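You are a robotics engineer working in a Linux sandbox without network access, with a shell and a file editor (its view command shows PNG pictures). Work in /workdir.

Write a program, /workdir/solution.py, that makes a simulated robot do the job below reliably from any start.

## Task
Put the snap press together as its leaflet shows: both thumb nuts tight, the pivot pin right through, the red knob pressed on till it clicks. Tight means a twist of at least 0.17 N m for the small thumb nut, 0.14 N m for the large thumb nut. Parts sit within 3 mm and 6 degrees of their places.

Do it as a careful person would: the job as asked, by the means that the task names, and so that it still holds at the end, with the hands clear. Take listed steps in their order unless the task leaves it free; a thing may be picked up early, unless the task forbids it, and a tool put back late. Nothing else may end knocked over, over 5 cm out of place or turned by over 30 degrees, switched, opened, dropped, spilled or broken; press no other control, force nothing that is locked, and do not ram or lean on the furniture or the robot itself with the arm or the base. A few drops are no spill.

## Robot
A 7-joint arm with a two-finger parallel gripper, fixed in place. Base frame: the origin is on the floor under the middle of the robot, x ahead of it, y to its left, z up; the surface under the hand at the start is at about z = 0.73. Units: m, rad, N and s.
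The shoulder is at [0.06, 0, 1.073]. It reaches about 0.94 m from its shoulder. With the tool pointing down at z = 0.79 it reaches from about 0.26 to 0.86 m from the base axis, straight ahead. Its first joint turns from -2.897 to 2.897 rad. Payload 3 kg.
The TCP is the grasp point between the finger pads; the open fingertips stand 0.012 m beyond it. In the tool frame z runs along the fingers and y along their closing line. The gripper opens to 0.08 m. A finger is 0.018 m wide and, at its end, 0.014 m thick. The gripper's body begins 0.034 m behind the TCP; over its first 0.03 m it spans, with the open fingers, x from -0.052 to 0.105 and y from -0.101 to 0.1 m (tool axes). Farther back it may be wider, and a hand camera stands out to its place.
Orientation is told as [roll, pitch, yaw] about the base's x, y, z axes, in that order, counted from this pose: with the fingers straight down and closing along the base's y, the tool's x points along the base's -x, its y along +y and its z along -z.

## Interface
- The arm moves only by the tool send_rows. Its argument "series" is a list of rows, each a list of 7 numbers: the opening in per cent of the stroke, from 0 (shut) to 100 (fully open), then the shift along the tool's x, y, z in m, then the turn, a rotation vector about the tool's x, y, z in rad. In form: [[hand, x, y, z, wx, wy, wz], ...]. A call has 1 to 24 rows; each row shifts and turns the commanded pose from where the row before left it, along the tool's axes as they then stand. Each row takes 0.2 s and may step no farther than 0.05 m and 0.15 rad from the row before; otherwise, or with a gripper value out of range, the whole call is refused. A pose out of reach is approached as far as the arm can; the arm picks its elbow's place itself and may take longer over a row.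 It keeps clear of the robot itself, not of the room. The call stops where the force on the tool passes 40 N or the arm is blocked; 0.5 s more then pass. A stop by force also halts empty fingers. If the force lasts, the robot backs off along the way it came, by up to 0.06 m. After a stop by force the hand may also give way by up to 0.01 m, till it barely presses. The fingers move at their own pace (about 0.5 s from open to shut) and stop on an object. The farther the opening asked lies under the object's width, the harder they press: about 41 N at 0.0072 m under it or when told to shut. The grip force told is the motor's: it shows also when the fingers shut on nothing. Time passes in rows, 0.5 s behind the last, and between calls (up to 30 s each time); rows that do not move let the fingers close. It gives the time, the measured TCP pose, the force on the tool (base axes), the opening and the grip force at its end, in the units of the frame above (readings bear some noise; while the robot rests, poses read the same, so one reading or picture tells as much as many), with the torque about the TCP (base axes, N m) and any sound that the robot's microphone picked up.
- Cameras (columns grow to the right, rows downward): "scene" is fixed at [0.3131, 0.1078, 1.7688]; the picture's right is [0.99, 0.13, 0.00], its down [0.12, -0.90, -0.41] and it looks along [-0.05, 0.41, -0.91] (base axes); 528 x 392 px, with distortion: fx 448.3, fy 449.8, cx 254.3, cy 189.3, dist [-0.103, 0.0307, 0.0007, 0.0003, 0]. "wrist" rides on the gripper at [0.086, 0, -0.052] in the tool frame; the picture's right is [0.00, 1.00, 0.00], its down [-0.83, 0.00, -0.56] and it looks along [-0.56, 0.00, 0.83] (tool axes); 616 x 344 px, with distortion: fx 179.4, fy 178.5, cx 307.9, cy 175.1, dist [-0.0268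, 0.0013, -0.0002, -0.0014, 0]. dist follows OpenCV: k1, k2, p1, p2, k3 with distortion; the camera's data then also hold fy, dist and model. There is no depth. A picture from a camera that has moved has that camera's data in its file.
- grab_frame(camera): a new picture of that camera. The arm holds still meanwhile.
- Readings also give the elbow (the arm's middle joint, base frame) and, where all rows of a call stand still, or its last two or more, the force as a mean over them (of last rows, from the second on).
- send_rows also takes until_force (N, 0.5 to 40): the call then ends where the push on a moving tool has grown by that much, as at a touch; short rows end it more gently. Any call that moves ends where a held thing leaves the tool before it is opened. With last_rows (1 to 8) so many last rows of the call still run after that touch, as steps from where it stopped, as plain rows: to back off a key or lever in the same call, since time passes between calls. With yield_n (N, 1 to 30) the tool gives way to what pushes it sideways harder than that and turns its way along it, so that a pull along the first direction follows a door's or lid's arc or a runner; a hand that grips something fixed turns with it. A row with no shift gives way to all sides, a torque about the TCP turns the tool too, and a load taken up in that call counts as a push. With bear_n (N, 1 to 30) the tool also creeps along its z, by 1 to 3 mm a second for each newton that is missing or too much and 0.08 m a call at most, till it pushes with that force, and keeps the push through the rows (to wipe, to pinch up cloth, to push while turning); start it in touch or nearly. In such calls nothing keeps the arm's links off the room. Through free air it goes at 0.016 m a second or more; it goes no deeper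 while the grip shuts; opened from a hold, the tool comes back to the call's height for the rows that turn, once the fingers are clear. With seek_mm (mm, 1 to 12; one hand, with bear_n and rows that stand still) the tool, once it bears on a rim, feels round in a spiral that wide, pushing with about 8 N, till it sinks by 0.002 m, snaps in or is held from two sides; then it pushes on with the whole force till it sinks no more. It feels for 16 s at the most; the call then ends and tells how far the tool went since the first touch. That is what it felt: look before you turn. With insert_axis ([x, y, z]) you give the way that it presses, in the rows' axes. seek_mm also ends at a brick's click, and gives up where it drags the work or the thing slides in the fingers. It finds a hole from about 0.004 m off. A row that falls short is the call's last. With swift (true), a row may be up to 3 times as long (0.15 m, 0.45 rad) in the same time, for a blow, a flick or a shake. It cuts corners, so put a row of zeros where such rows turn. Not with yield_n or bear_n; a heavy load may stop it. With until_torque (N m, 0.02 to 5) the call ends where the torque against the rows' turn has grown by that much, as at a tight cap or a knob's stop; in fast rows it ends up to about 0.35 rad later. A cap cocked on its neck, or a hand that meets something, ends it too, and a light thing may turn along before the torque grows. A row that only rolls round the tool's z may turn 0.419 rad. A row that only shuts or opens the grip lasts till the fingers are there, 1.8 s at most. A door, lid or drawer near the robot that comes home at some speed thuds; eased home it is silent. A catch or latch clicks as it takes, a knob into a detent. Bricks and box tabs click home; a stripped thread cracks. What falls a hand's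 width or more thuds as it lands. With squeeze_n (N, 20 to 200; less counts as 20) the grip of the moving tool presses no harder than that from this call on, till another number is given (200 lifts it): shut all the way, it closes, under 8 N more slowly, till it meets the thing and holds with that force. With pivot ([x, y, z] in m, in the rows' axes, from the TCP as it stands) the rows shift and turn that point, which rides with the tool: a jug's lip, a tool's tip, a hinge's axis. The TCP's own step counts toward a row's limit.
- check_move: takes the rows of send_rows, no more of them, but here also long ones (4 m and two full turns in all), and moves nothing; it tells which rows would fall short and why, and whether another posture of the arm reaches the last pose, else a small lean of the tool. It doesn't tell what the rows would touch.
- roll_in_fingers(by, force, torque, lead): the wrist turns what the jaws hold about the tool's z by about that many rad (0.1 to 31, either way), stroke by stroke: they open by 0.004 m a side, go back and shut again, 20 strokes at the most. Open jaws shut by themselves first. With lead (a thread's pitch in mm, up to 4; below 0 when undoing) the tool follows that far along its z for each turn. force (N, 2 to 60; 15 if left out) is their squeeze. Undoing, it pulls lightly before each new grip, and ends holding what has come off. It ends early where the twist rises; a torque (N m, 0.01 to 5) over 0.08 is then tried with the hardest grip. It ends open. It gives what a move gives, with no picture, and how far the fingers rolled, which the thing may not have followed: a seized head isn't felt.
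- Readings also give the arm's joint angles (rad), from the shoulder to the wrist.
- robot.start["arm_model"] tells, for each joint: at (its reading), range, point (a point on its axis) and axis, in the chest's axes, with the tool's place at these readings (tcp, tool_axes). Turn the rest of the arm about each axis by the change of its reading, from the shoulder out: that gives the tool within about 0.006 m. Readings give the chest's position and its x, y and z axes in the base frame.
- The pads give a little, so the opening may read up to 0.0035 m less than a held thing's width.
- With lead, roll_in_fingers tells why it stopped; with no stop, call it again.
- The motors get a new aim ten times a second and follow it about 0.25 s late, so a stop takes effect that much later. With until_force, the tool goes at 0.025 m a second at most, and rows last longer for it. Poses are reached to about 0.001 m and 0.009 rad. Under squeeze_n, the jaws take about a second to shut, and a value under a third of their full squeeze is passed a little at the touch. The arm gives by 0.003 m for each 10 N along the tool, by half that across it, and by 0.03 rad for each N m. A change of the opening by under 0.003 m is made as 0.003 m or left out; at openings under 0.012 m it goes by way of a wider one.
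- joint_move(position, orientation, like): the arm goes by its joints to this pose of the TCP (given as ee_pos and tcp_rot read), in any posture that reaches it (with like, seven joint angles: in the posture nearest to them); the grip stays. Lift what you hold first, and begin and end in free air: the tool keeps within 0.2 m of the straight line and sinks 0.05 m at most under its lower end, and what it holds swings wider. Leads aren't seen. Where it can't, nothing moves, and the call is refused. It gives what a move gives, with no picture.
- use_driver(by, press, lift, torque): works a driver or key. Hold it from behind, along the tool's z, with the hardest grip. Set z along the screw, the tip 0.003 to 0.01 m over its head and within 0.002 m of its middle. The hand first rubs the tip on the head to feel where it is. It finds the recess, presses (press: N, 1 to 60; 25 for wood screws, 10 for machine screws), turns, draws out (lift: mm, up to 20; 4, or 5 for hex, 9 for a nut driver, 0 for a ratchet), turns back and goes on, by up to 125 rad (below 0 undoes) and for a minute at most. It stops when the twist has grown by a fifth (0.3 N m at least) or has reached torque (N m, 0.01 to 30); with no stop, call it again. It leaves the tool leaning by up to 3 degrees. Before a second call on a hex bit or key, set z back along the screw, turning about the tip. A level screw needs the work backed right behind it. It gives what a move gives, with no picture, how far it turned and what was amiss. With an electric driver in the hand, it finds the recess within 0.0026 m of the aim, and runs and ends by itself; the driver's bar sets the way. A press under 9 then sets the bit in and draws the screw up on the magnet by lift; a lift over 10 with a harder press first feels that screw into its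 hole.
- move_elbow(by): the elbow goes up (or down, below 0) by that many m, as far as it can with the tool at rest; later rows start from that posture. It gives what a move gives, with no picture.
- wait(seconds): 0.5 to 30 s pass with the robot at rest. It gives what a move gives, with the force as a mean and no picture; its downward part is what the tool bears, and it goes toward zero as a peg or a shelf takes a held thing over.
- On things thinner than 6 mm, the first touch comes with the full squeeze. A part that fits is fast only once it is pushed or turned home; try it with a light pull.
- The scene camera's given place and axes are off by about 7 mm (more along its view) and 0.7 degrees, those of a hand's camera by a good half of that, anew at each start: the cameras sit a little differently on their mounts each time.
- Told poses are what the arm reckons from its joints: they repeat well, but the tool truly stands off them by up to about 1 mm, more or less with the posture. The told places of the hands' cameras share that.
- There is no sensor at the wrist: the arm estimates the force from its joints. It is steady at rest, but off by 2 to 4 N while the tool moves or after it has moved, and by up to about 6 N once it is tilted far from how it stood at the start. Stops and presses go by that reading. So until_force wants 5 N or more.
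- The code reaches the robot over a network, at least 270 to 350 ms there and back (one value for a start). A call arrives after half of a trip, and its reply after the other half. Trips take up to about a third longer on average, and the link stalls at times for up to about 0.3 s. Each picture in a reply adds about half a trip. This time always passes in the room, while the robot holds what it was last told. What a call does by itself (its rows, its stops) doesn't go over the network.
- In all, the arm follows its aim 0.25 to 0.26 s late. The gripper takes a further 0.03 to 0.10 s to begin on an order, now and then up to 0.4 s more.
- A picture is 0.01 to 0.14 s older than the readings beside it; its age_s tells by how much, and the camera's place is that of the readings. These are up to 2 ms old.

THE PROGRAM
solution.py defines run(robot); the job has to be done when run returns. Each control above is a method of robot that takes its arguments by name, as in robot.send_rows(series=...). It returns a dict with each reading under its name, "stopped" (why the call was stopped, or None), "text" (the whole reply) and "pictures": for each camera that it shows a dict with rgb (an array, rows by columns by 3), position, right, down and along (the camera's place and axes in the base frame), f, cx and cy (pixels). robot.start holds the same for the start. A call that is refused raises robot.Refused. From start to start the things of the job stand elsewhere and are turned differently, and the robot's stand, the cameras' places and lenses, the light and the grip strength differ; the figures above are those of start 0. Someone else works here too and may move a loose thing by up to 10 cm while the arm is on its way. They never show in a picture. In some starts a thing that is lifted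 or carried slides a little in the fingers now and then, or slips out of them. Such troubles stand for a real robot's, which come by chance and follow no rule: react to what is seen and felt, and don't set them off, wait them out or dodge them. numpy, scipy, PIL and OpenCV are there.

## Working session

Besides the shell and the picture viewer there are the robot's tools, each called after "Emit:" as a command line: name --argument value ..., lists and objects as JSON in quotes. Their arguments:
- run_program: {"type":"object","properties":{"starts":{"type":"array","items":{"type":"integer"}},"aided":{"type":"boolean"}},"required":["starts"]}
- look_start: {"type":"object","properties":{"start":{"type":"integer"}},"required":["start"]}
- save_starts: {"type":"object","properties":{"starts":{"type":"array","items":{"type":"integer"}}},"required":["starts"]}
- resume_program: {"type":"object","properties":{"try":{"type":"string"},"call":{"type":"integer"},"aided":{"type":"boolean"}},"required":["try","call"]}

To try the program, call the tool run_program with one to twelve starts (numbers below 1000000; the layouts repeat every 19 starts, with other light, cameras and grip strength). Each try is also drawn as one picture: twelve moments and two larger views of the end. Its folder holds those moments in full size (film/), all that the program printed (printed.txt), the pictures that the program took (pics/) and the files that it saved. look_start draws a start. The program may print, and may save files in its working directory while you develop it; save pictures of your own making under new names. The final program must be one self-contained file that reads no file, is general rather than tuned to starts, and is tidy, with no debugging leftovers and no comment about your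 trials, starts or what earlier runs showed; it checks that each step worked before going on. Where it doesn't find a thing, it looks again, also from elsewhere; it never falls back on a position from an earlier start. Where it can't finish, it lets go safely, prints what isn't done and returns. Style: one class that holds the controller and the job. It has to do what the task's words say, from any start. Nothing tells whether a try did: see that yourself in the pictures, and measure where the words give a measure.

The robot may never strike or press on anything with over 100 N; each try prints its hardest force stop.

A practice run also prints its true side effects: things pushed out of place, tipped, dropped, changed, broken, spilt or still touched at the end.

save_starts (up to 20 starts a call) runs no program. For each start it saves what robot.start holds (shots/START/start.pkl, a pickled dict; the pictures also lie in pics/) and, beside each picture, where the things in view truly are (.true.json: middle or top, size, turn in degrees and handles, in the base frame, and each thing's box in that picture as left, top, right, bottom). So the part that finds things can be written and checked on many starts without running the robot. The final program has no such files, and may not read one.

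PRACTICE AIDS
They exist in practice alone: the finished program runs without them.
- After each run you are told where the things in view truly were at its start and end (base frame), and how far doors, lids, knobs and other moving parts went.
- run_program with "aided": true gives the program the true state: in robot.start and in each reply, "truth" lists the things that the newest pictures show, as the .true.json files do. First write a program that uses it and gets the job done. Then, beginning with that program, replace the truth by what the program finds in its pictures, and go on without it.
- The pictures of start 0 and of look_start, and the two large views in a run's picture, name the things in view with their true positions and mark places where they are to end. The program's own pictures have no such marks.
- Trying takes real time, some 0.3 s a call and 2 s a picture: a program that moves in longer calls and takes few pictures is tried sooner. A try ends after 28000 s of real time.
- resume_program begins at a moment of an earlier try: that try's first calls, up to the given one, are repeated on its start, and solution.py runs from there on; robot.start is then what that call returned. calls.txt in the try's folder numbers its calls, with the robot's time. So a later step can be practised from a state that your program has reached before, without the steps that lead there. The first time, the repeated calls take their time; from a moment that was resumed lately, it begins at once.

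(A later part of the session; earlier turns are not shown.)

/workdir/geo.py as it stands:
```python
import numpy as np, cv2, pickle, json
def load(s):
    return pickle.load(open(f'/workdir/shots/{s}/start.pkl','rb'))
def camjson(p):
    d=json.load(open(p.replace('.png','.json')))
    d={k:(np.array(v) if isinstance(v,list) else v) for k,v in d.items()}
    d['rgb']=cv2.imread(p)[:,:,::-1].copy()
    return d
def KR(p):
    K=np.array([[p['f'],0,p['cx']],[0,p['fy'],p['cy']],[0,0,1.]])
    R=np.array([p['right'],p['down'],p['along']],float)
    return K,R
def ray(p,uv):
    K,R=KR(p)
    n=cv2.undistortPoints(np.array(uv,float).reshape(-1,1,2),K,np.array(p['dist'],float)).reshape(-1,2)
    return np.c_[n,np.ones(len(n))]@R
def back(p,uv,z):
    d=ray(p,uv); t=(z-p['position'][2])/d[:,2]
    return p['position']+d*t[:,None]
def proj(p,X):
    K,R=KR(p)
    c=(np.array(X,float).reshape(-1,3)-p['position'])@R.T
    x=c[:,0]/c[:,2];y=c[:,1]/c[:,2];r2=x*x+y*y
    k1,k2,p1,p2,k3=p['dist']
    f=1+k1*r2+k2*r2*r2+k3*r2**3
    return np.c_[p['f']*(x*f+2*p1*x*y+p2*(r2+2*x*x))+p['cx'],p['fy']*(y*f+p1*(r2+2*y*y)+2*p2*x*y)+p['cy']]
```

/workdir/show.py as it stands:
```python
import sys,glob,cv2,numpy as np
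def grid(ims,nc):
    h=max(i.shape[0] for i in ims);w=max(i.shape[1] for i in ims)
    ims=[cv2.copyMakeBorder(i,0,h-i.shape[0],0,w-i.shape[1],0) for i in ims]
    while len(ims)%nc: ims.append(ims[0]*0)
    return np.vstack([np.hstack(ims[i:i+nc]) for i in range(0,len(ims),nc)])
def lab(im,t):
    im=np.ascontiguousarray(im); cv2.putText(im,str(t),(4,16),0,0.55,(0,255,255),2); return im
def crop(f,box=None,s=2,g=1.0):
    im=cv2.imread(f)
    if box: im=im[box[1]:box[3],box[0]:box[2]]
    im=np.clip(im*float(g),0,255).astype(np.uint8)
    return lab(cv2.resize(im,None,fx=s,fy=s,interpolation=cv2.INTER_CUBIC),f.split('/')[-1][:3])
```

View /workdir/v/a.png

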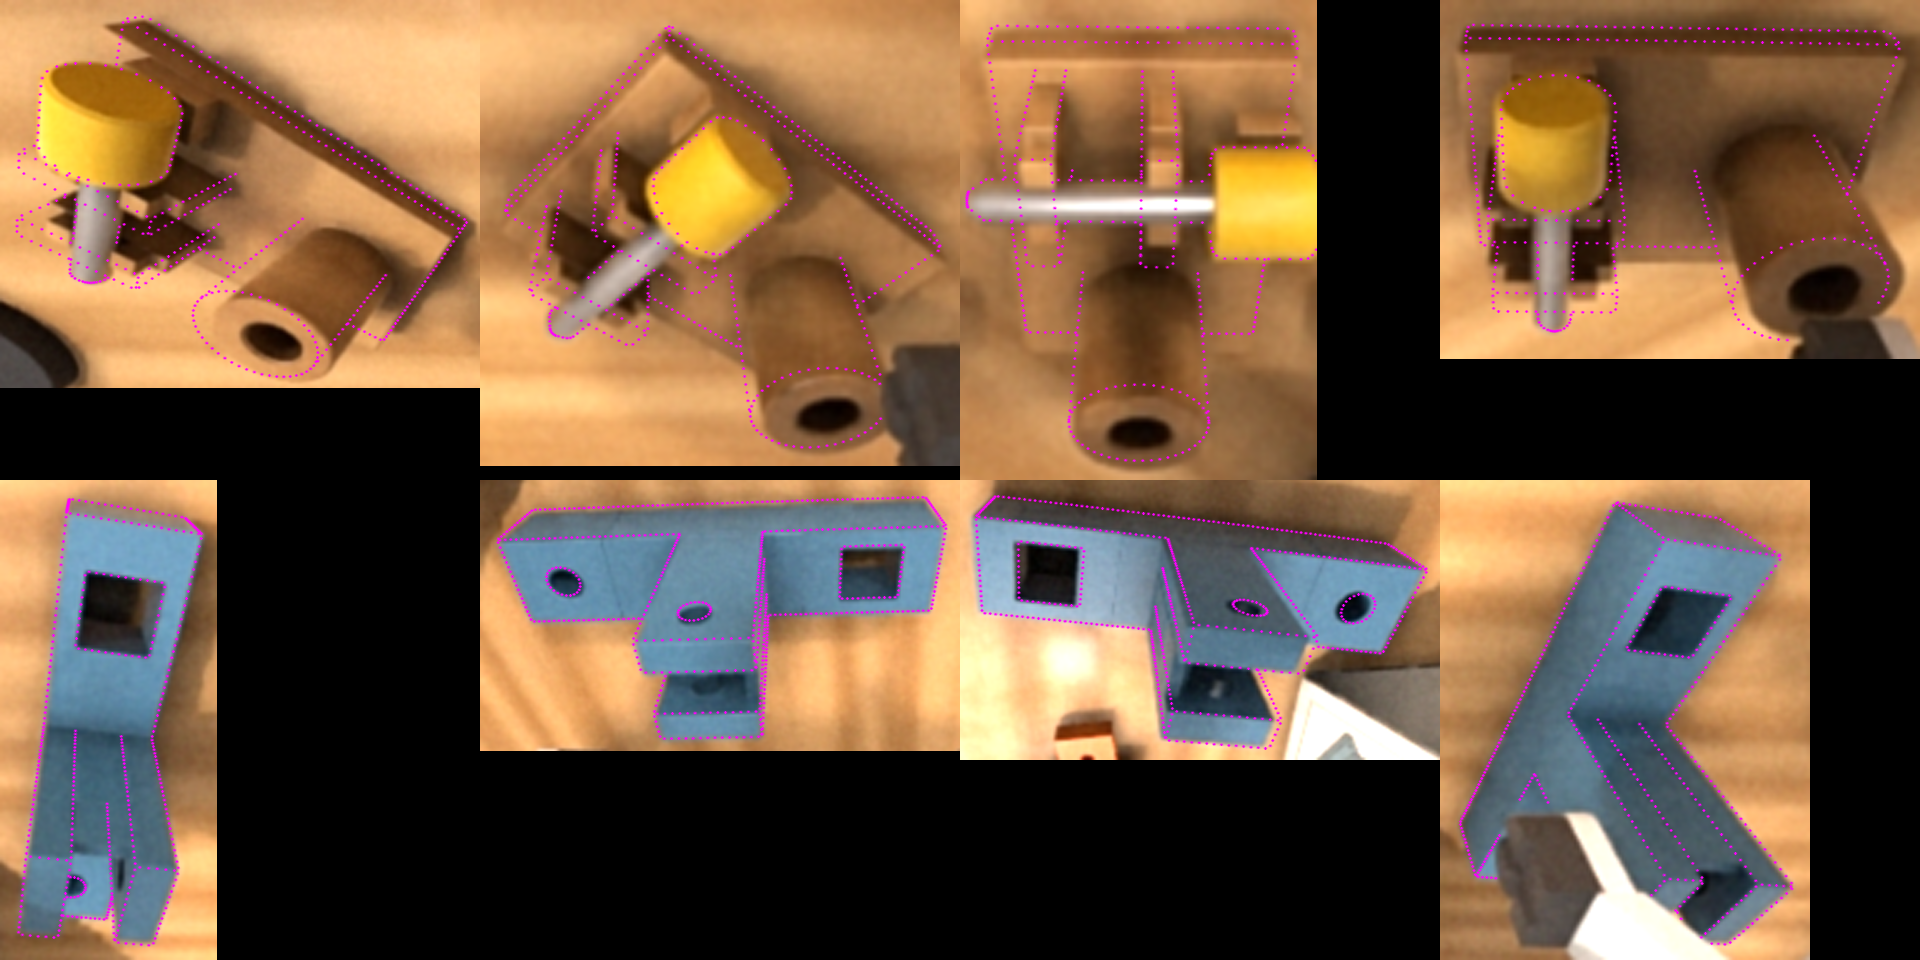

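```bash
cd /workdir; ls; wc -l src/*.py; cat src/a_geo.py src/b_parts.py
```

```text
__pycache__
b.pkl
b2.pkl
bases.pkl
d2.py
d3.py
d4.py
d5.py
dev.py
dims.py
eng.py
ex.py
fit0.pkl
fit13.pkl
fit17.pkl
fit3.pkl
fit4.pkl
fit9.pkl
geo.py
mont.py
near9.pkl
o1.txt
o2.txt
pics
rect.py
runs
shots
show.py
solution.py
src
stage1.py
stage2.py
start0
t1.py
t2.py
t3.py
t4.py
t5.py
t6.py
top.py
tri.py
v
  156 src/a_geo.py
   58 src/b_parts.py
  272 src/c_see.py
  486 total
"""Puts the snap press together as its leaflet shows.

Lengths are in m, except in the drawings of the parts, which are in mm. A pose is a 4 x 4 matrix.
The press frame has its origin on the bench under the ring seat, x along the lever, y toward the
hem guide and z up.
"""
from itertools import islice
from types import SimpleNamespace

import cv2
import numpy as np
from scipy.spatial import ConvexHull
from scipy.spatial.transform import Rotation

MM = 1e-3
UP = np.array([0.0, 0.0, 1.0])
FINGERS_DOWN = np.diag([-1.0, 1.0, -1.0])


# ---------------------------------------------------------------- poses

def pose(place=(0, 0, 0), turn=(0, 0, 0)):
    """A pose from a place and a rotation vector or matrix."""
    out = np.eye(4)
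    out[:3, :3] = turn if np.ndim(turn) == 2 else Rotation.from_rotvec(turn).as_matrix()
    out[:3, 3] = place
    return out


def flat(x, y, z, yaw=0.0):
    return pose((x, y, z), (0, 0, yaw))


def invert(frame):
    return pose(-frame[:3, :3].T @ frame[:3, 3], frame[:3, :3].T)


def apply(frame, points):
    return np.asarray(points) @ frame[:3, :3].T + frame[:3, 3]


def shifted(frame, by):
    return pose(frame[:3, 3] + by, frame[:3, :3])


def turn_of(frame):
    return Rotation.from_matrix(frame[:3, :3]).as_rotvec()


def length(vector):
    return np.linalg.norm(vector, axis=-1)


def unit(vector):
    return vector / (length(vector)[..., None] + 1e-12)


def tool_angles(tool):
    """The tool's lean (a level rotation vector) and its heading, within the wrist's range."""
    axis = np.cross(tool[:3, 2], UP)
    lean = unit(axis) * np.arctan2(length(axis), -tool[2, 2])
    level = pose(turn=-lean)[:3, :3] @ tool[:3, :3] @ FINGERS_DOWN
    bearing = np.arctan2(tool[1, 3], tool[0, 3])
    heading = np.arctan2(level[1, 0], level[0, 0])
    return lean, bearing + (heading - bearing + 0.75 * np.pi) % (2 * np.pi) - 0.75 * np.pi


def tool_pose(place, heading, lean=(0, 0, 0)):
    return pose(place, lean) @ flat(0, 0, 0, heading) @ pose(turn=FINGERS_DOWN)


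# ---------------------------------------------------------------- shapes, drawn in mm

def box(xs, ys, zs):
    return np.array([(x, y, z) for x in xs for y in ys for z in zs], float)


def rounded_box(xs, ys, zs, radius):
    corners = box(xs, ys, zs)
    outward = np.sign(corners - corners.mean(0))
    bulges = unit(box((0, 1), (0, 1), (0, 1))[1:])
    return np.vstack([corners + outward * radius * (bulge - 1) for bulge in bulges])


def circle(radius, z, at=(0, 0), corners=24):
    angles = np.arange(corners) * 2 * np.pi / corners
    return np.c_[at[0] + radius * np.cos(angles), at[1] + radius * np.sin(angles), np.full(corners, z)]


def lathe(*profile, at=(0, 0)):
    """A round solid from (radius, z) pairs."""
    return np.vstack([circle(radius, z, at) for radius, z in profile])


def rectangle(xs, ys, z):
    return box(xs, ys, [z])[[0, 1, 3, 2]]


def along_y(points):
    return points[:, [0, 2, 1]]


def make_shape(coats, solids, rims=()):
    """Convex solids with their colours, and the rims (loop, normal) of holes and marks on their faces.

    The shape holds the solids' planes and corners, samples of all edges, and a skin of points.
    """
    planes, corners, edges, skin = [], [], [], []
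    for owner, points in enumerate(solids):
        hull = ConvexHull(points)
        normals = hull.equations[:, :3]
        planes.append(np.unique(hull.equations.round(5), axis=0) * [1, 1, 1, MM])
        corners.append(points[hull.vertices] * MM)
        for i, triangle in enumerate(hull.simplices):
            a, b, c = points[triangle]
            steps = np.linspace(0, 1, 2 + int(length(points[triangle] - [b, c, a]).max() / 4))
            skin += [a + u * (b - a) + v * (c - a) for u in steps for v in steps if u + v < 1.001]
            for opposite, j in enumerate(hull.neighbors[i]):
                bend = normals[i] @ normals[j]
                if j > i and bend < 0.99999:
                    edges.append((*points[np.delete(triangle, opposite)], normals[i], normals[j], bend < 0.6, owner))
    for loop, normal in rims:
        edges += [(a, b, normal, normal, True, -1) for a, b in zip(loop, np.roll(loop, 1, 0))]
    samples = []
    for a, b, left, right, sharp, owner in edges:
        count = max(1, round(length(b - a) / 2))
        samples += [[*(a + share * (b - a)) * MM, *unit(b - a), *left, *right, sharp, owner, length(b - a) * MM / count]
                    for share in (np.arange(count) + 0.5) / count]
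    samples = np.array(samples)
    for owner, faces in enumerate(planes):
        outside = (samples[:, :3] @ faces[:, :3].T + faces[:, 3]).max(1) > 1e-4
        samples = samples[outside | np.isin(samples[:, 13], (owner, -1))]
    skin = np.array(skin)
    skin = skin[np.unique((skin / 3).round(), axis=0, return_index=True)[1]] * MM
    every = np.vstack(corners)
    return SimpleNamespace(
        coats=np.resize(coats.split(), len(solids)), planes=planes, corners=corners, skin=skin,
        middle=(every.min(0) + every.max(0)) / 2,
        radius=length(np.ptp(every, axis=0)) / 2, point=samples[:, :3], tangent=samples[:, 3:6],
        left=samples[:, 6:9], right=samples[:, 9:12], sharp=samples[:, 12] > 0, span=samples[:, 14])


def hidden(shape, frame, eye, points):
    """Which of the points the shape hides from the eye."""
    eye, points = apply(invert(frame), eye), apply(invert(frame), points)
    out = np.zeros(len(points), bool)
    for faces, corners in zip(shape.planes, shape.corners):
        middle = corners.mean(0)
        near = length(np.cross(unit(points - eye), middle - eye)) < length(corners - middle).max()
        start = faces[:, :3] @ eye + faces[:, 3] + 1e-4
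        end = points[near] @ faces[:, :3].T + faces[:, 3] + 1e-4
        cut = start / np.where(start == end, 1e-12, start - end)
        enters, leaves = np.where(start > end, cut, 0).max(1), np.where(start < end, cut, 1).min(1)
        out[near] |= np.maximum(enters, 0) < np.minimum(leaves, 1)
    return out



def drum(radius, low, high, bevel=0.0, at=(0, 0)):
    return lathe((radius - bevel, low), (radius, low + bevel), (radius, high - bevel), (radius - bevel, high), at=at)


def both_faces(loop, low, high, turn=lambda points: points):
    """The rims of a hole that goes through from one height to another."""
    return [(turn(loop + [0, 0, z]), turn(UP[None] * side)[0]) for z, side in ((low, -1), (high, 1))]


def make_part(name, shape, downs=((0, 0, -1),), round=False, **more):
    """A shape with the directions, in its own frame, on which it can rest; a round one is so about z."""
    rests = [pose(turn=Rotation.align_vectors([-UP], [down])[0].as_matrix()) for down in downs]
    return SimpleNamespace(name=name, rests=rests, round=round, **vars(shape), **more)


ROUND_RESTS = (0, 0, -1), (1, 0, 0), (0, 0, 1)
BASE = make_part('base', make_shape(
    'blue blue blue steel steel steel steel',
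    [rounded_box((-150, 50), (-50, 80), (-2, 14), 3), rounded_box((-140.3, -47.1), (-20, 20), (5, 80), 3),
     drum(23.7, 10, 18.4), box((-123.8, -63.3), (-20.2, -19), (38, 60.5)),
     np.vstack([box((-126, -104), (-11, 11), (79, 104.7)), box((-123.2, -106.8), (-8.2, 8.2), [107.5])]),
     lathe((4, 95), (4, 123.3), (2, 125.3), at=(-115, 0)), lathe((3, 10), (3, 39.5), (1, 41.5), at=(0, 56))],
    [(circle(19.1, 18.4), UP)]))
LEAFLET = make_part('leaflet', make_shape(
    'any', [np.vstack([box((-280, 147), (148, 341), [0]), box((-280, 147), [294], [262])])]))
FINGER = make_shape('any', [box((-9, 9), (0, 15), (-6, 12)),
                            np.vstack([box((-9, 9), (7, 15), [-5]), box((-11, 11), (10, 27), (-25, -40))])])

HOLDER = make_part('die holder', make_shape('black', [drum(18, 0, 18)], [(circle(7.4, 18), UP)]), ROUND_RESTS, True)
DIE = make_part('lower die', make_shape('brass', [drum(7, 0, 22, 1)]), ROUND_RESTS[:2], True)
GUIDE = make_part('hem guide', make_shape(
    'orange', [box((-26, 26), (-25.7, -18.3), (0, 25.7)), box((-15, 15), (-20, 16), (0, 12))],
    both_faces(circle(3.5, 0), 0, 12)), [(0, 0, -1), (0, -1, 0), (0, 0.371, 0.929)])
SMALL_NUT = make_part('small thumb nut', make_shape(
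    'brass', [drum(12.4, 3, 18), drum(8, 0, 4)], both_faces(circle(3.2, 0), 0, 18)), ROUND_RESTS, True)
HEAD = make_part('press head', make_shape(
    'blue', [box((-140, 18.5), (-18, 18), (0, 28)), box((-76, -47), (-18, -7.6), (20, 88)),
             box((-76, -47), (7.6, 18), (20, 88))],
    both_faces(circle(6.25, 0), 0, 28) + both_faces(rectangle((-126.2, -103.8), (-11.2, 11.2), 0), 0, 28)
    + both_faces(circle(4.3, 0, (-60, 76)), -18, 18, along_y)), [(0, 0, -1), (0, 1, 0), (0, -1, 0)])
LARGE_NUT = make_part('large thumb nut', make_shape(
    'green', [drum(16.8, 3, 18), drum(10, 0, 4)], both_faces(circle(4, 0), 0, 18)), ROUND_RESTS, True)
SPRING = make_part('return spring', make_shape(
    'steel', [drum(9.3, 0, 25.8, 0.6)], both_faces(circle(7.4, 0), 0, 25.8)), ROUND_RESTS[:2], True)
RAM = make_part('press ram', make_shape(
    'steel mirror', [drum(11, 72, 84), lathe((5, 0), (6, 1), (6, 74))]),
    [(0, 0, -1), (0.9975, 0, -0.07), (0.95, 0, -0.31), (0, 0, 1)], True)
LEVER = make_part('press lever', make_shape(
    'black black steel',
    [np.vstack([along_y(drum(10, -7, 7, at=(0, 10))), box([75], (-7, 7), [0]), box([88], (-7, 7), (13, 20))]),
     box((80, 160), (-7, 7), (13, 20)), drum(4, 15, 30.5, at=(148, 0))],
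    both_faces(circle(4.25, 0, (0, 10)), -7, 7, along_y)), [(0, 0, -1), (0, 1, 0), (0, -1, 0)])
PIN = make_part('pivot pin', make_shape(
    'brass steel', [drum(10, -17.5, 0, 1), lathe((3.7, -1), (3.7, 41), (1.5, 44))]), [(1, 0, 0), (0, 0, -1)], True)
KNOB = make_part('palm knob', make_shape(
    'red', [drum(12.7, 0, 16), lathe((16.8, 14.6), (16.8, 22.1), (15.8, 24.5), (13.6, 25.5))]), ROUND_RESTS, True)
```

```bash
cd /workdir; cat src/c_see.py; cat dev.py; cat stage2.py; cat t5.py
```

```text
# ---------------------------------------------------------------- pictures

GREYS = 'black', 'steel', 'mirror'
SEATED = 0.005, 0.005, 0.0002, 0.002, 0.002, 0.1
LOOSE = 0.005, 0.005, 0.002, 0.05, 0.05, 0.1


def make_view(picture):
    """A picture with its camera; blockers lists the (part, pose) pairs that hide things in it."""
    axes = Rotation.from_matrix(np.array([picture['right'], picture['down'], picture['along']]).T)
    image = cv2.GaussianBlur(picture['rgb'].astype(np.float32), (0, 0), 0.6)
    logs = np.log(image + 6)
    tints = np.dstack([logs[..., 0] - logs[..., 1], logs[..., 1] - logs[..., 2], logs[..., 1]])
    wood = (abs(tints[..., 0] - 0.35) < 0.2) & (abs(tints[..., 1] - 0.52) < 0.27)
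    return SimpleNamespace(
        image=image, tints=tints - np.median(tints[wood if wood.any() else ~wood], 0), blockers=[],
        camera=pose(picture['position'], axes.as_matrix()), distortion=np.array(picture['dist'], float),
        focal=np.array([picture['f'], picture['fy']]), centre=np.array([picture['cx'], picture['cy']]))


def evidence(view, colour):
    """For each pixel, from -1 to 1, how well it shows the colour; tints count from the bench's wood."""
    red, yellow, light = view.tints.transpose(2, 0, 1)
    plain = np.minimum(0.22 - abs(red + 0.1), 0.25 - yellow) / 0.05
    grey = (-0.17 - yellow) / 0.08
    tests = {
        'blue': lambda: [(-0.33 - red) / 0.08, (-0.33 - yellow) / 0.1],
        'green': lambda: [(-0.3 - red) / 0.1, (yellow + 0.3) / 0.08],
        'red': lambda: [(red - 0.6 * yellow - 0.42) / 0.1, (red - 0.12) / 0.08],
        'orange': lambda: [(red - 0.28 * yellow - 0.12) / 0.05, (0.45 - red + 0.6 * yellow) / 0.1],
        'brass': lambda: [(yellow - 0.22) / 0.1, (0.1 - red + 0.28 * yellow) / 0.05],
        'black': lambda: [plain, np.maximum((-0.75 - light) / 0.2, np.minimum(grey, 0.2 - light))],
        'steel': lambda: [plain, np.maximum(grey, np.minimum((-0.3 - light) / 0.2, 0))],
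        'mirror': lambda: [plain, (light + 1.2) / 0.2, np.maximum(grey, np.minimum((-0.2 - light) / 0.2, 0.3))],
        'wood': lambda: [(0.13 - abs(red)) / 0.04, (0.22 - abs(yellow)) / 0.06, (light + 1.1) / 0.2]}
    return np.clip(np.minimum.reduce(tests[colour]()), -1, 1)


def project(view, points, camera=None):
    local = apply(invert(view.camera if camera is None else camera), points)
    depth = np.maximum(local[..., 2], 1e-3)
    x, y = np.clip(local[..., 0] / depth, -4, 4), np.clip(local[..., 1] / depth, -4, 4)
    k1, k2, p1, p2, k3 = view.distortion
    r2 = np.minimum(x * x + y * y, 6)
    gain = 1 + r2 * (k1 + r2 * (k2 + r2 * k3))
    return np.stack([x * gain + 2 * p1 * x * y + p2 * (r2 + 2 * x * x),
                     y * gain + 2 * p2 * x * y + p1 * (r2 + 2 * y * y)], -1) * view.focal + view.centre


def back_project(view, pixels, height):
    """Where the rays of these pixels reach the height."""
    pixels = np.asarray(pixels, float)
    plain = cv2.undistortPoints(((pixels - view.centre) / view.focal).reshape(-1, 1, 2), np.eye(3), view.distortion)
    rays = np.c_[plain[:, 0], np.ones(len(plain))] @ view.camera[:3, :3].T
    points = view.camera[:3, 3] + rays * (height - view.camera[2, 3]) / np.minimum(rays[:, 2:], -1e-3)
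    return points.reshape(*pixels.shape[:-1], 3)


def in_picture(view, pixels, margin=3):
    return ((pixels > margin) & (pixels < np.array(view.image.shape[1::-1]) - 1 - margin)).all(-1)


def in_sight(view, points, blockers=()):
    seen = in_picture(view, project(view, points))
    for part, frame in [*view.blockers, *blockers]:
        seen[seen] = ~hidden(part, frame, view.camera[:3, 3], points[seen])
    return seen


def silhouette(view, things, colours=None):
    """A mask of the (part, pose) pairs, or of their solids with one of these colours."""
    mask = np.zeros(view.image.shape[:2], np.uint8)
    for part, frame in things:
        for corners, coat in zip(part.corners, part.coats):
            if colours is None or coat in ('any', *colours):
                pixels = project(view, apply(frame, corners))
                cv2.fillConvexPoly(mask, cv2.convexHull((pixels * 8).astype(np.int32)), 1, cv2.LINE_8, 3)
    return mask


def grown(mask, by):
    return cv2.dilate(mask, np.ones((2 * by + 1, 2 * by + 1)))


def level_grid(centre, half, step):
    offsets = np.arange(-half, half + 1) * step
    return centre + np.dstack([*np.meshgrid(offsets, offsets), np.zeros((len(offsets),) * 2)])


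def from_above(views, maps, centre, half, step):
    """What each view's map shows at the points of a level grid."""
    coarse = level_grid(centre, half // 6 + 1, 6 * step)
    zoom = np.c_[np.eye(2) * 6, np.full(2, half - 6 * (half // 6 + 1))]
    return np.array([cv2.remap(image, cv2.warpAffine(project(view, coarse).astype(np.float32), zoom, (2 * half + 1,) * 2),
                               None, cv2.INTER_LINEAR) for view, image in zip(views, maps)])


def outline(view, part, frame, blockers=()):
    """Samples of the edges in sight: their points (part's frame), pixels, normals and weights."""
    eye = view.camera[:3, 3]
    toward = apply(invert(frame), eye) - part.point
    left, right = (toward * part.left).sum(1) > 0, (toward * part.right).sum(1) > 0
    index = np.flatnonzero((left != right) | (part.sharp & left))
    index = index[in_sight(view, apply(frame, part.point[index]), [(part, frame), *blockers])]
    points = part.point[index]
    pixels = project(view, apply(frame, points))
    runs = project(view, apply(frame, points + part.tangent[index] * part.span[index, None])) - pixels
    return points, pixels, unit(runs[:, ::-1] * [-1, 1]), np.minimum(length(runs), 4)


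def nearest_edges(view, pixels, normals, reach):
    """How far along each normal the picture has its likeliest edge, and how strong that is."""
    offsets = np.arange(-reach - 1, reach + 1.01, 0.5)
    across = pixels[:, None] + offsets[:, None] * normals[:, None]
    sideways = (normals[:, ::-1] * [0.7, -0.7])[:, None]
    profile = sum(cv2.remap(view.image, (across + side * sideways).astype(np.float32), None, cv2.INTER_CUBIC,
                            borderMode=cv2.BORDER_REPLICATE) for side in (-1, 0, 1)) / 3
    slope = length(profile[:, 2:] - profile[:, :-2])
    before, here, after, offsets = slope[:, :-2], slope[:, 1:-1], slope[:, 2:], offsets[2:-2]
    peaks = here * (here > before) * (here >= after)
    best = np.arange(len(pixels)), (peaks * np.exp(-(offsets / reach) ** 2)).argmax(1)
    fine = 0.25 * (before - after)[best] / np.minimum((before - 2 * here + after)[best], -1e-6)
    return offsets[best[1]] + np.clip(fine, -0.5, 0.5), peaks[best]


def fit_edges(views, part, place, spreads, blockers=(), reaches=(4, 3, 2, 1.5, 1.5)):
    """Fits the part's edges to the pictures.

    place(values) gives the part's pose and the cameras' poses; spreads tells how far each value
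    is expected from zero. Returns the values and the share of the outline that lies on an edge.
    """
    spreads = np.asarray(spreads, float)
    values, support = np.zeros(len(spreads)), 0.0
    for reach in reaches:
        frame, cameras = place(values)
        nudged = [place(values + 1e-5 * axis) for axis in np.eye(len(values))]
        found = []
        for i, view in enumerate(views):
            view.camera = cameras[i]
            points, pixels, normals, weights = outline(view, part, frame, blockers)
            if len(points):
                slopes = [((project(view, apply(other, points), moved[i]) - pixels) * normals).sum(1) / 1e-5
                          for other, moved in nudged]
                found.append(np.column_stack([*nearest_edges(view, pixels, normals, reach), weights, *slopes]))
        if not found:
            return values, 0.0
        found = np.vstack(found)
        misses, strengths, weights, slopes = *found[:, :3].T, found[:, 3:]
        step = np.zeros(len(values))
        for _ in range(6):
            trust = weights * np.minimum(strengths / 25, 1) / (1 + ((misses - slopes @ step) * 4 / reach) ** 2)
            step = np.linalg.solve(slopes.T @ (slopes * trust[:, None]) + np.diag(spreads ** -2),
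                                   slopes.T @ (trust * misses) - values / spreads ** 2)
        values = values + step
        support = weights @ ((abs(misses - slopes @ step) < 0.7) * np.minimum(strengths / 8, 1)) / (weights.sum() + 8)
    for view, camera in zip(views, place(values)[1]):
        view.camera = camera
    return values, support


def fit_pose(views, part, frame, spreads, known=(), reaches=(3, 2, 1.5, 1.5), axes=np.eye(3)):
    """The pose near frame that fits best; spreads are for shifts along the axes and turns about them."""
    cameras, middle = [view.camera for view in views], apply(frame, part.middle)

    def place(values):
        return pose(middle + axes @ values[:3], axes @ values[3:]) @ shifted(frame, -middle), cameras

    values, support = fit_edges(views, part, place, spreads, known, reaches)
    return place(values)[0], support


def clues(view, part, known):
    """The evidence of the part's colours, less what the hand and the known things account for."""
    covered, maps = silhouette(view, known) > 0, {}
    for colour in set(part.coats):
        clue = evidence(view, colour)
        clue[covered] = np.maximum(clue[covered], 0)
        alike = silhouette(view, view.blockers + known, GREYS if colour in GREYS else [colour])
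        maps[colour] = np.where(grown(alike, 1), 0, clue)
    return maps


def colour_fit(views, maps, part, frame):
    """How much of the silhouette shows the part's colours, less how much of its border does."""
    sums, areas = np.zeros(2), np.full(2, 20.0)
    for view, colours in zip(views, maps):
        shown = np.max([np.where(silhouette(view, [(part, frame)], [colour]), clue, -2) for colour, clue in colours.items()], 0)
        inner = np.uint8(shown > -2)
        around = grown(inner, 4) > grown(inner, 1)
        sums += shown[inner > 0].sum(), np.maximum(colours[part.coats[0]][around], 0).sum()
        areas += abs(shown[inner > 0]).sum(), around.sum()
    return (sums / areas) @ [1, -1]


def resting(part, rest, spot, yaw):
    """The part's pose in one of its rests, with its middle over the spot on the ground."""
    frame = flat(0, 0, 0, yaw) @ rest
    lowest = apply(frame, np.vstack(part.corners))[:, 2].min()
    return shifted(frame, spot - np.append(apply(frame, part.middle)[:2], lowest))


def guesses(views, maps, part, rest, centre, span):
    """Poses in this rest on the ground round the centre whose slices agree best with the views' colours."""
    step = np.clip(part.radius / 15, 0.0025, 0.005)
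    half, size = int(span / step), int(part.radius / step) + 4
    frame = resting(part, rest, np.zeros(3), 0.0)
    layers = []
    for height in apply(frame, np.vstack(part.corners))[:, 2].max() * np.array([0.25, 0.55, 0.93]):
        points = apply(invert(frame), level_grid(height * UP, size, step))
        inside = np.array([(points @ faces[:, :3].T + faces[:, 3]).max(-1) < step / 4 for faces in part.planes])
        for colour in maps[0]:
            inner = np.float32(inside[part.coats == colour].any(0))
            if inner.any():
                votes = from_above(views, [each[colour] for each in maps], centre + height * UP, half + size, step)
                votes = np.minimum(votes, 2 * votes)
                border = grown(inner, 3) - grown(inner, 1)
                layers.append((votes.sum(0) / (np.maximum(abs(votes), abs(votes) > 0.1).sum(0) + 0.7), inner - border * inner.sum() / border.sum() / 2))
    area = sum((stamp > 0).sum() for _, stamp in layers)
    best, turned = np.full((2, 2 * half + 1, 2 * half + 1), -1.0)
    for yaw in [0.0] if part.round and abs(rest[2, 2]) > 0.99 else np.arange(0, 2 * np.pi, 1.6 * step / part.radius):
        turn = cv2.getRotationMatrix2D((size, size), -np.degrees(yaw), 1)
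        scores = sum(cv2.matchTemplate(level, cv2.warpAffine(stamp, turn, stamp.shape), cv2.TM_CCORR)
                     for level, stamp in layers) / area
        turned[scores > best], best = yaw, np.maximum(best, scores)
    peaks = (best == grown(best, 2)) & (best > 0.3)
    return [(score, resting(part, rest, spot, yaw))
            for score, spot, yaw in zip(best[peaks], level_grid(centre, half, step)[peaks], turned[peaks])]


def sunk_in(part, frame, known):
    """Whether the part would reach well into one of the known things."""
    for other, place in known:
        points = apply(invert(place) @ frame, part.skin[::5])
        if any(((points @ faces[:, :3].T + faces[:, 3]).max(1) < -0.004).mean() > 0.05 for faces in other.planes):
            return True
    return False


def search(views, part, known, areas, enough=np.inf):
    """The likeliest pose of the part on these (centre, span) areas, and its merit."""
    maps = [clues(view, part, known) for view in views]
    found = [(0.0, None)]
    for number, rest in enumerate(part.rests):
        options = [(score - 0.4 * length(frame[:3, 3] - areas[0][0]), frame) for area in areas
                   for score, frame in guesses(views, maps, part, rest, *area)]
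        options.sort(key=lambda option: -option[0])
        for score, frame in islice((option for option in options if not sunk_in(part, option[1], known)), 6):
            middle = apply(frame, part.middle)
            order = np.argsort([length(view.camera[:3, 3] - middle) + 1 - in_sight(view, apply(frame, part.skin[::9]), known).mean()
                                for view in views])[:4]
            near, near_maps = [views[i] for i in order], [maps[i] for i in order]
            reaches = (6, 5, 4, 3, 2, 1.5) if part.radius > 0.04 else (2, 2, 1.5)
            for yaw in [0] if part.round and abs(rest[2, 2]) > 0.99 else [0, np.pi]:
                start = flat(*middle, yaw) @ shifted(frame, -middle)
                fitted, support = fit_pose(near, part, start, LOOSE if number else SEATED, known, reaches)
                merit = score + 1.5 * support + 0.5 * colour_fit(near, near_maps, part, fitted) - 0.1 * (number > 0)
                found.append((merit, fitted, score, support))
        if max(entry[0] for entry in found) > enough:
            break
    return sorted(found, key=lambda entry: -entry[0])


def strange_things(views, known, centre):
    """Points that no view shows as bare bench and that the known things don't explain."""
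    maps = [np.where(grown(silhouette(view, view.blockers + known), 3), 0, -evidence(view, 'wood')) for view in views]
    points, standing = [], True
    for height in np.arange(0.005, 0.08, 0.012):
        votes = from_above(views, maps, centre + height * UP, 75, 0.008)
        standing = standing & (votes.sum(0) > 2.2) & (votes.min(0) > -0.5)
        points.append(level_grid(centre + height * UP, 75, 0.008)[standing])
    return np.vstack(points)
import os
os.environ['OMP_NUM_THREADS']=os.environ['OPENBLAS_NUM_THREADS']='1'
import sys,glob,json,pickle,time
for f in sorted(glob.glob('/workdir/src/*.py')): exec(compile(open(f).read(),f,'exec'))
from show import grid,lab
from geo import camjson
np.set_printoptions(precision=2,suppress=True,linewidth=170)
NAMES={'holder':'die holder','die':'lower die','guide':'hem guide','small':'small thumb nut','head':'press head','large':'large thumb nut','spring':'return spring','ram':'press ram','lever':'press lever','pin':'pivot pin','knob':'palm knob'}
def truth(s): return {t['name']:t for t in json.load(open(f'/workdir/shots/{s%19}/pics/000_scene.true.json'))['things']}
def draw(view,items,scale=3,box=None,pad=25,gain=1.0,size=None):
    if box is None:
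        px=np.vstack([project(view,apply(F,np.vstack(S.corners))) for S,F in items[:1]])
        box=(*np.maximum(px.min(0)-pad,0).astype(int),*np.minimum(px.max(0)+pad,view.image.shape[1::-1]).astype(int))
    im=np.clip(view.image[box[1]:box[3],box[0]:box[2],::-1]*gain,0,255).astype(np.uint8)
    if im.size==0: return np.zeros((10,10,3),np.uint8)
    if size: scale=size/max(im.shape[:2])
    im=cv2.resize(im,None,fx=scale,fy=scale,interpolation=cv2.INTER_CUBIC)
    for S,F in items:
        for p in outline(view,S,F,[it for it in items if it[1] is not F])[1]:
            q=(p-box[:2]+.5)*scale-.5
            cv2.circle(im,(int(q[0]*8),int(q[1]*8)),6,(255,0,255),-1,cv2.LINE_AA,3)
    return im
def fingers(tool,width):
    return [(FINGER,tool@flat(0,0,0,a)@flat(0,width/2,0)) for a in (0,np.pi)]+[(PALM,tool)]
PALM=make_shape('any',[box((-22,22),(-101,101),(-34,-90))])

PARTS=dict(head=HEAD,guide=GUIDE,large=LARGE_NUT,knob=KNOB,lever=LEVER,holder=HOLDER,pin=PIN,small=SMALL_NUT,die=DIE,ram=RAM,spring=SPRING)
def load_survey(s,run='008'):
    T,out=pickle.load(open(f'/workdir/runs/{run}_start{s}/survey.pkl','rb'))
    views=[make_view(p) for p,_,_ in out];M=invert(out[0][1])@views[0].camera
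    for v,(p,tool,w) in zip(views,out): v.blockers=fingers(tool,w);v.tool=tool
    def place(x): return T@pose(x[:3],x[3:6]),[v.tool@M@pose(x[6:9],x[9:]) for v in views]
    x,sup=fit_edges(views,BASE,place,[.02,.02,.01,.003,.003,.1]+[.004]*3+[.01]*3,reaches=(14,10,8,6,4,3,2,1.5,1.5))
    return place(x)[0],views


class S1:
    def __init__(self, robot):
        self.robot=robot; self.read(robot.start); self.hand=100
    def read(self, reply):
        self.reply=reply
        self.tool=pose(reply['ee_pos'],Rotation.from_euler('xyz',reply['tcp_rot']).as_matrix()@FINGERS_DOWN)
    def move(self,target):
        (l0,h0),(l1,h1)=tool_angles(self.tool),tool_angles(target);p0,p1=self.tool[:3,3],target[:3,3]
        n=int(max(length(p1-p0)/0.045,(abs(h1-h0)+length(l1-l0))/0.14))+1
        P=[self.tool]+[tool_pose(p0+(p1-p0)*s,h0+(h1-h0)*s,l0+(l1-l0)*s) for s in np.arange(1,n+1)/n]
        rows=[[self.hand,*d[:3,3].tolist(),*turn_of(d).tolist()] for d in [invert(a)@b for a,b in zip(P,P[1:])]]
        for i in range(0,n,24): self.read(self.robot.send_rows(series=rows[i:i+24]))
def run(robot):
    import pickle
    s=S1(robot);log=open('log.txt','w')
    v=make_view(robot.start['pictures']['scene'])
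    im=v.image+4;blue=((np.log(im[...,2]/im[...,0])>0.25)&(np.log(im[...,1]/im[...,0])>0.12)).astype(np.uint8)
    n,l,st,c=cv2.connectedComponentsWithStats(cv2.morphologyEx(blue,cv2.MORPH_CLOSE,np.ones((3,3))));k=1+st[1:,4].argmax()
    c0=back_project(v,c[k],0.75)
    b=np.arctan2(c0[1],c0[0])
    sc,T=match_outline(v,blue*np.float32(2)-1,BASE,[flat(*c0[:2],.73,b-np.pi/2+a)@flat(.05,-.015,0) for a in np.radians(np.arange(-40,40,3))],15)
    yaw=turn_of(T)[2]+np.pi/2;X=T[:3,0];out=[]
    f=lambda M:f'{(M[:3,3]*1000).round(2)} {(turn_of(M)*1000).round(1)}'
    for x,y,z,h,lean in ((.22,-.2,.22,0,.2),(-.04,-.2,.22,0,.2),(-.3,-.2,.22,0,.2),(-.06,0,.17,-1.3,0),(-.04,0,.17,0,0),(-.06,0,.17,1.57,0),(-.3,-.08,.24,2.9,-.4),(-.04,-.08,.24,2.9,-.4),(.22,-.08,.24,2.8,-.4)):
        G=tool_pose(apply(T,(x,y,z)),yaw+h,-X*lean)
        s.move(G);t0=s.tool;st=s.reply['stopped']
        r=robot.grab_frame(camera='wrist');v0=make_view(r['pictures']['wrist'])
        s.read(robot.wait(seconds=0.5));t1=s.tool
        r=robot.grab_frame(camera='wrist');v=make_view(r['pictures']['wrist'])
        print(st,'err',f(invert(G)@t0),'| drift',f(invert(t0)@t1),'| cam drift',f(invert(v0.told)@v.told),'| M',f(invert(t1)@v.told),file=log)
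        out.append((r['pictures']['wrist'],s.tool,s.reply['width']))
    pickle.dump((T,out),open('survey.pkl','wb'))
exec(open('dev.py').read())
for s in map(int,sys.argv[1:]):
    F,views=load_survey(s);tr=truth(s)
    L,sup=fit_pose(views,LEAFLET,F,(.02,.02,1e-5,1e-5,1e-5,.05),[(BASE,F)],(12,8,5,3,2));D=invert(F)@L
    print(s,'leaflet',D[:3,3]*1000,np.degrees(turn_of(D))[2].round(1),'%.2f'%sup)
    known=[(BASE,F),(LEAFLET,L)]
    for k,P in PARTS.items():
        areas=[(apply(F,(-.05,-.05,-.0005)),.46)]
        if k=='pin': areas.append((apply(F,(-.05,-.05,.02)),.46))
        if k=='ram': areas.append((apply(F,(-.05,.015,.014)),.1))
        t=time.time();r=search(views,P,known,areas)
        txt=[];last=None
        for m,f,*g in r:
            if f is None: continue
            d=length(apply(f,P.middle)-tr[P.name]['centre'])*1000
            if len(txt)==0 or (len(txt)==1 and abs(d-last)>12): txt.append('%.2f g%.2f s%.2f d%.0f t%.0f'%(m,*g,d,np.degrees(np.arccos(f[2,2]))));last=d
        if k in('ram','spring','head','pin') or r[0][0]<2.2 or ' d0 ' not in txt[0] and ' d1 ' not in txt[0]: print(s,k,' | '.join(txt),'%.1fs'%(time.time()-t))
        if r[0][0]>1.5: known.append((P,r[0][1]))
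    C=apply(invert(F),strange_things(views,known,apply(F,(-.05,-.05,0))))
    im=np.zeros((400,600,3),np.uint8)
    for P,f in known:
        for p in apply(invert(F)@f,P.skin): cv2.circle(im,(int(325+p[0]*500),int(175-p[1]*500)),1,(90,60,0),-1)
    for p in C: cv2.circle(im,(int(325+p[0]*500),int(175-p[1]*500)),2,(0,int(255-p[2]*2100),255),-1)
    cv2.imwrite(f'v/h{s}.png',lab(im,s));pickle.dump((F,views,[(P.name,f) for P,f in known],C),open(f'fit{s}.pkl','wb'))
```

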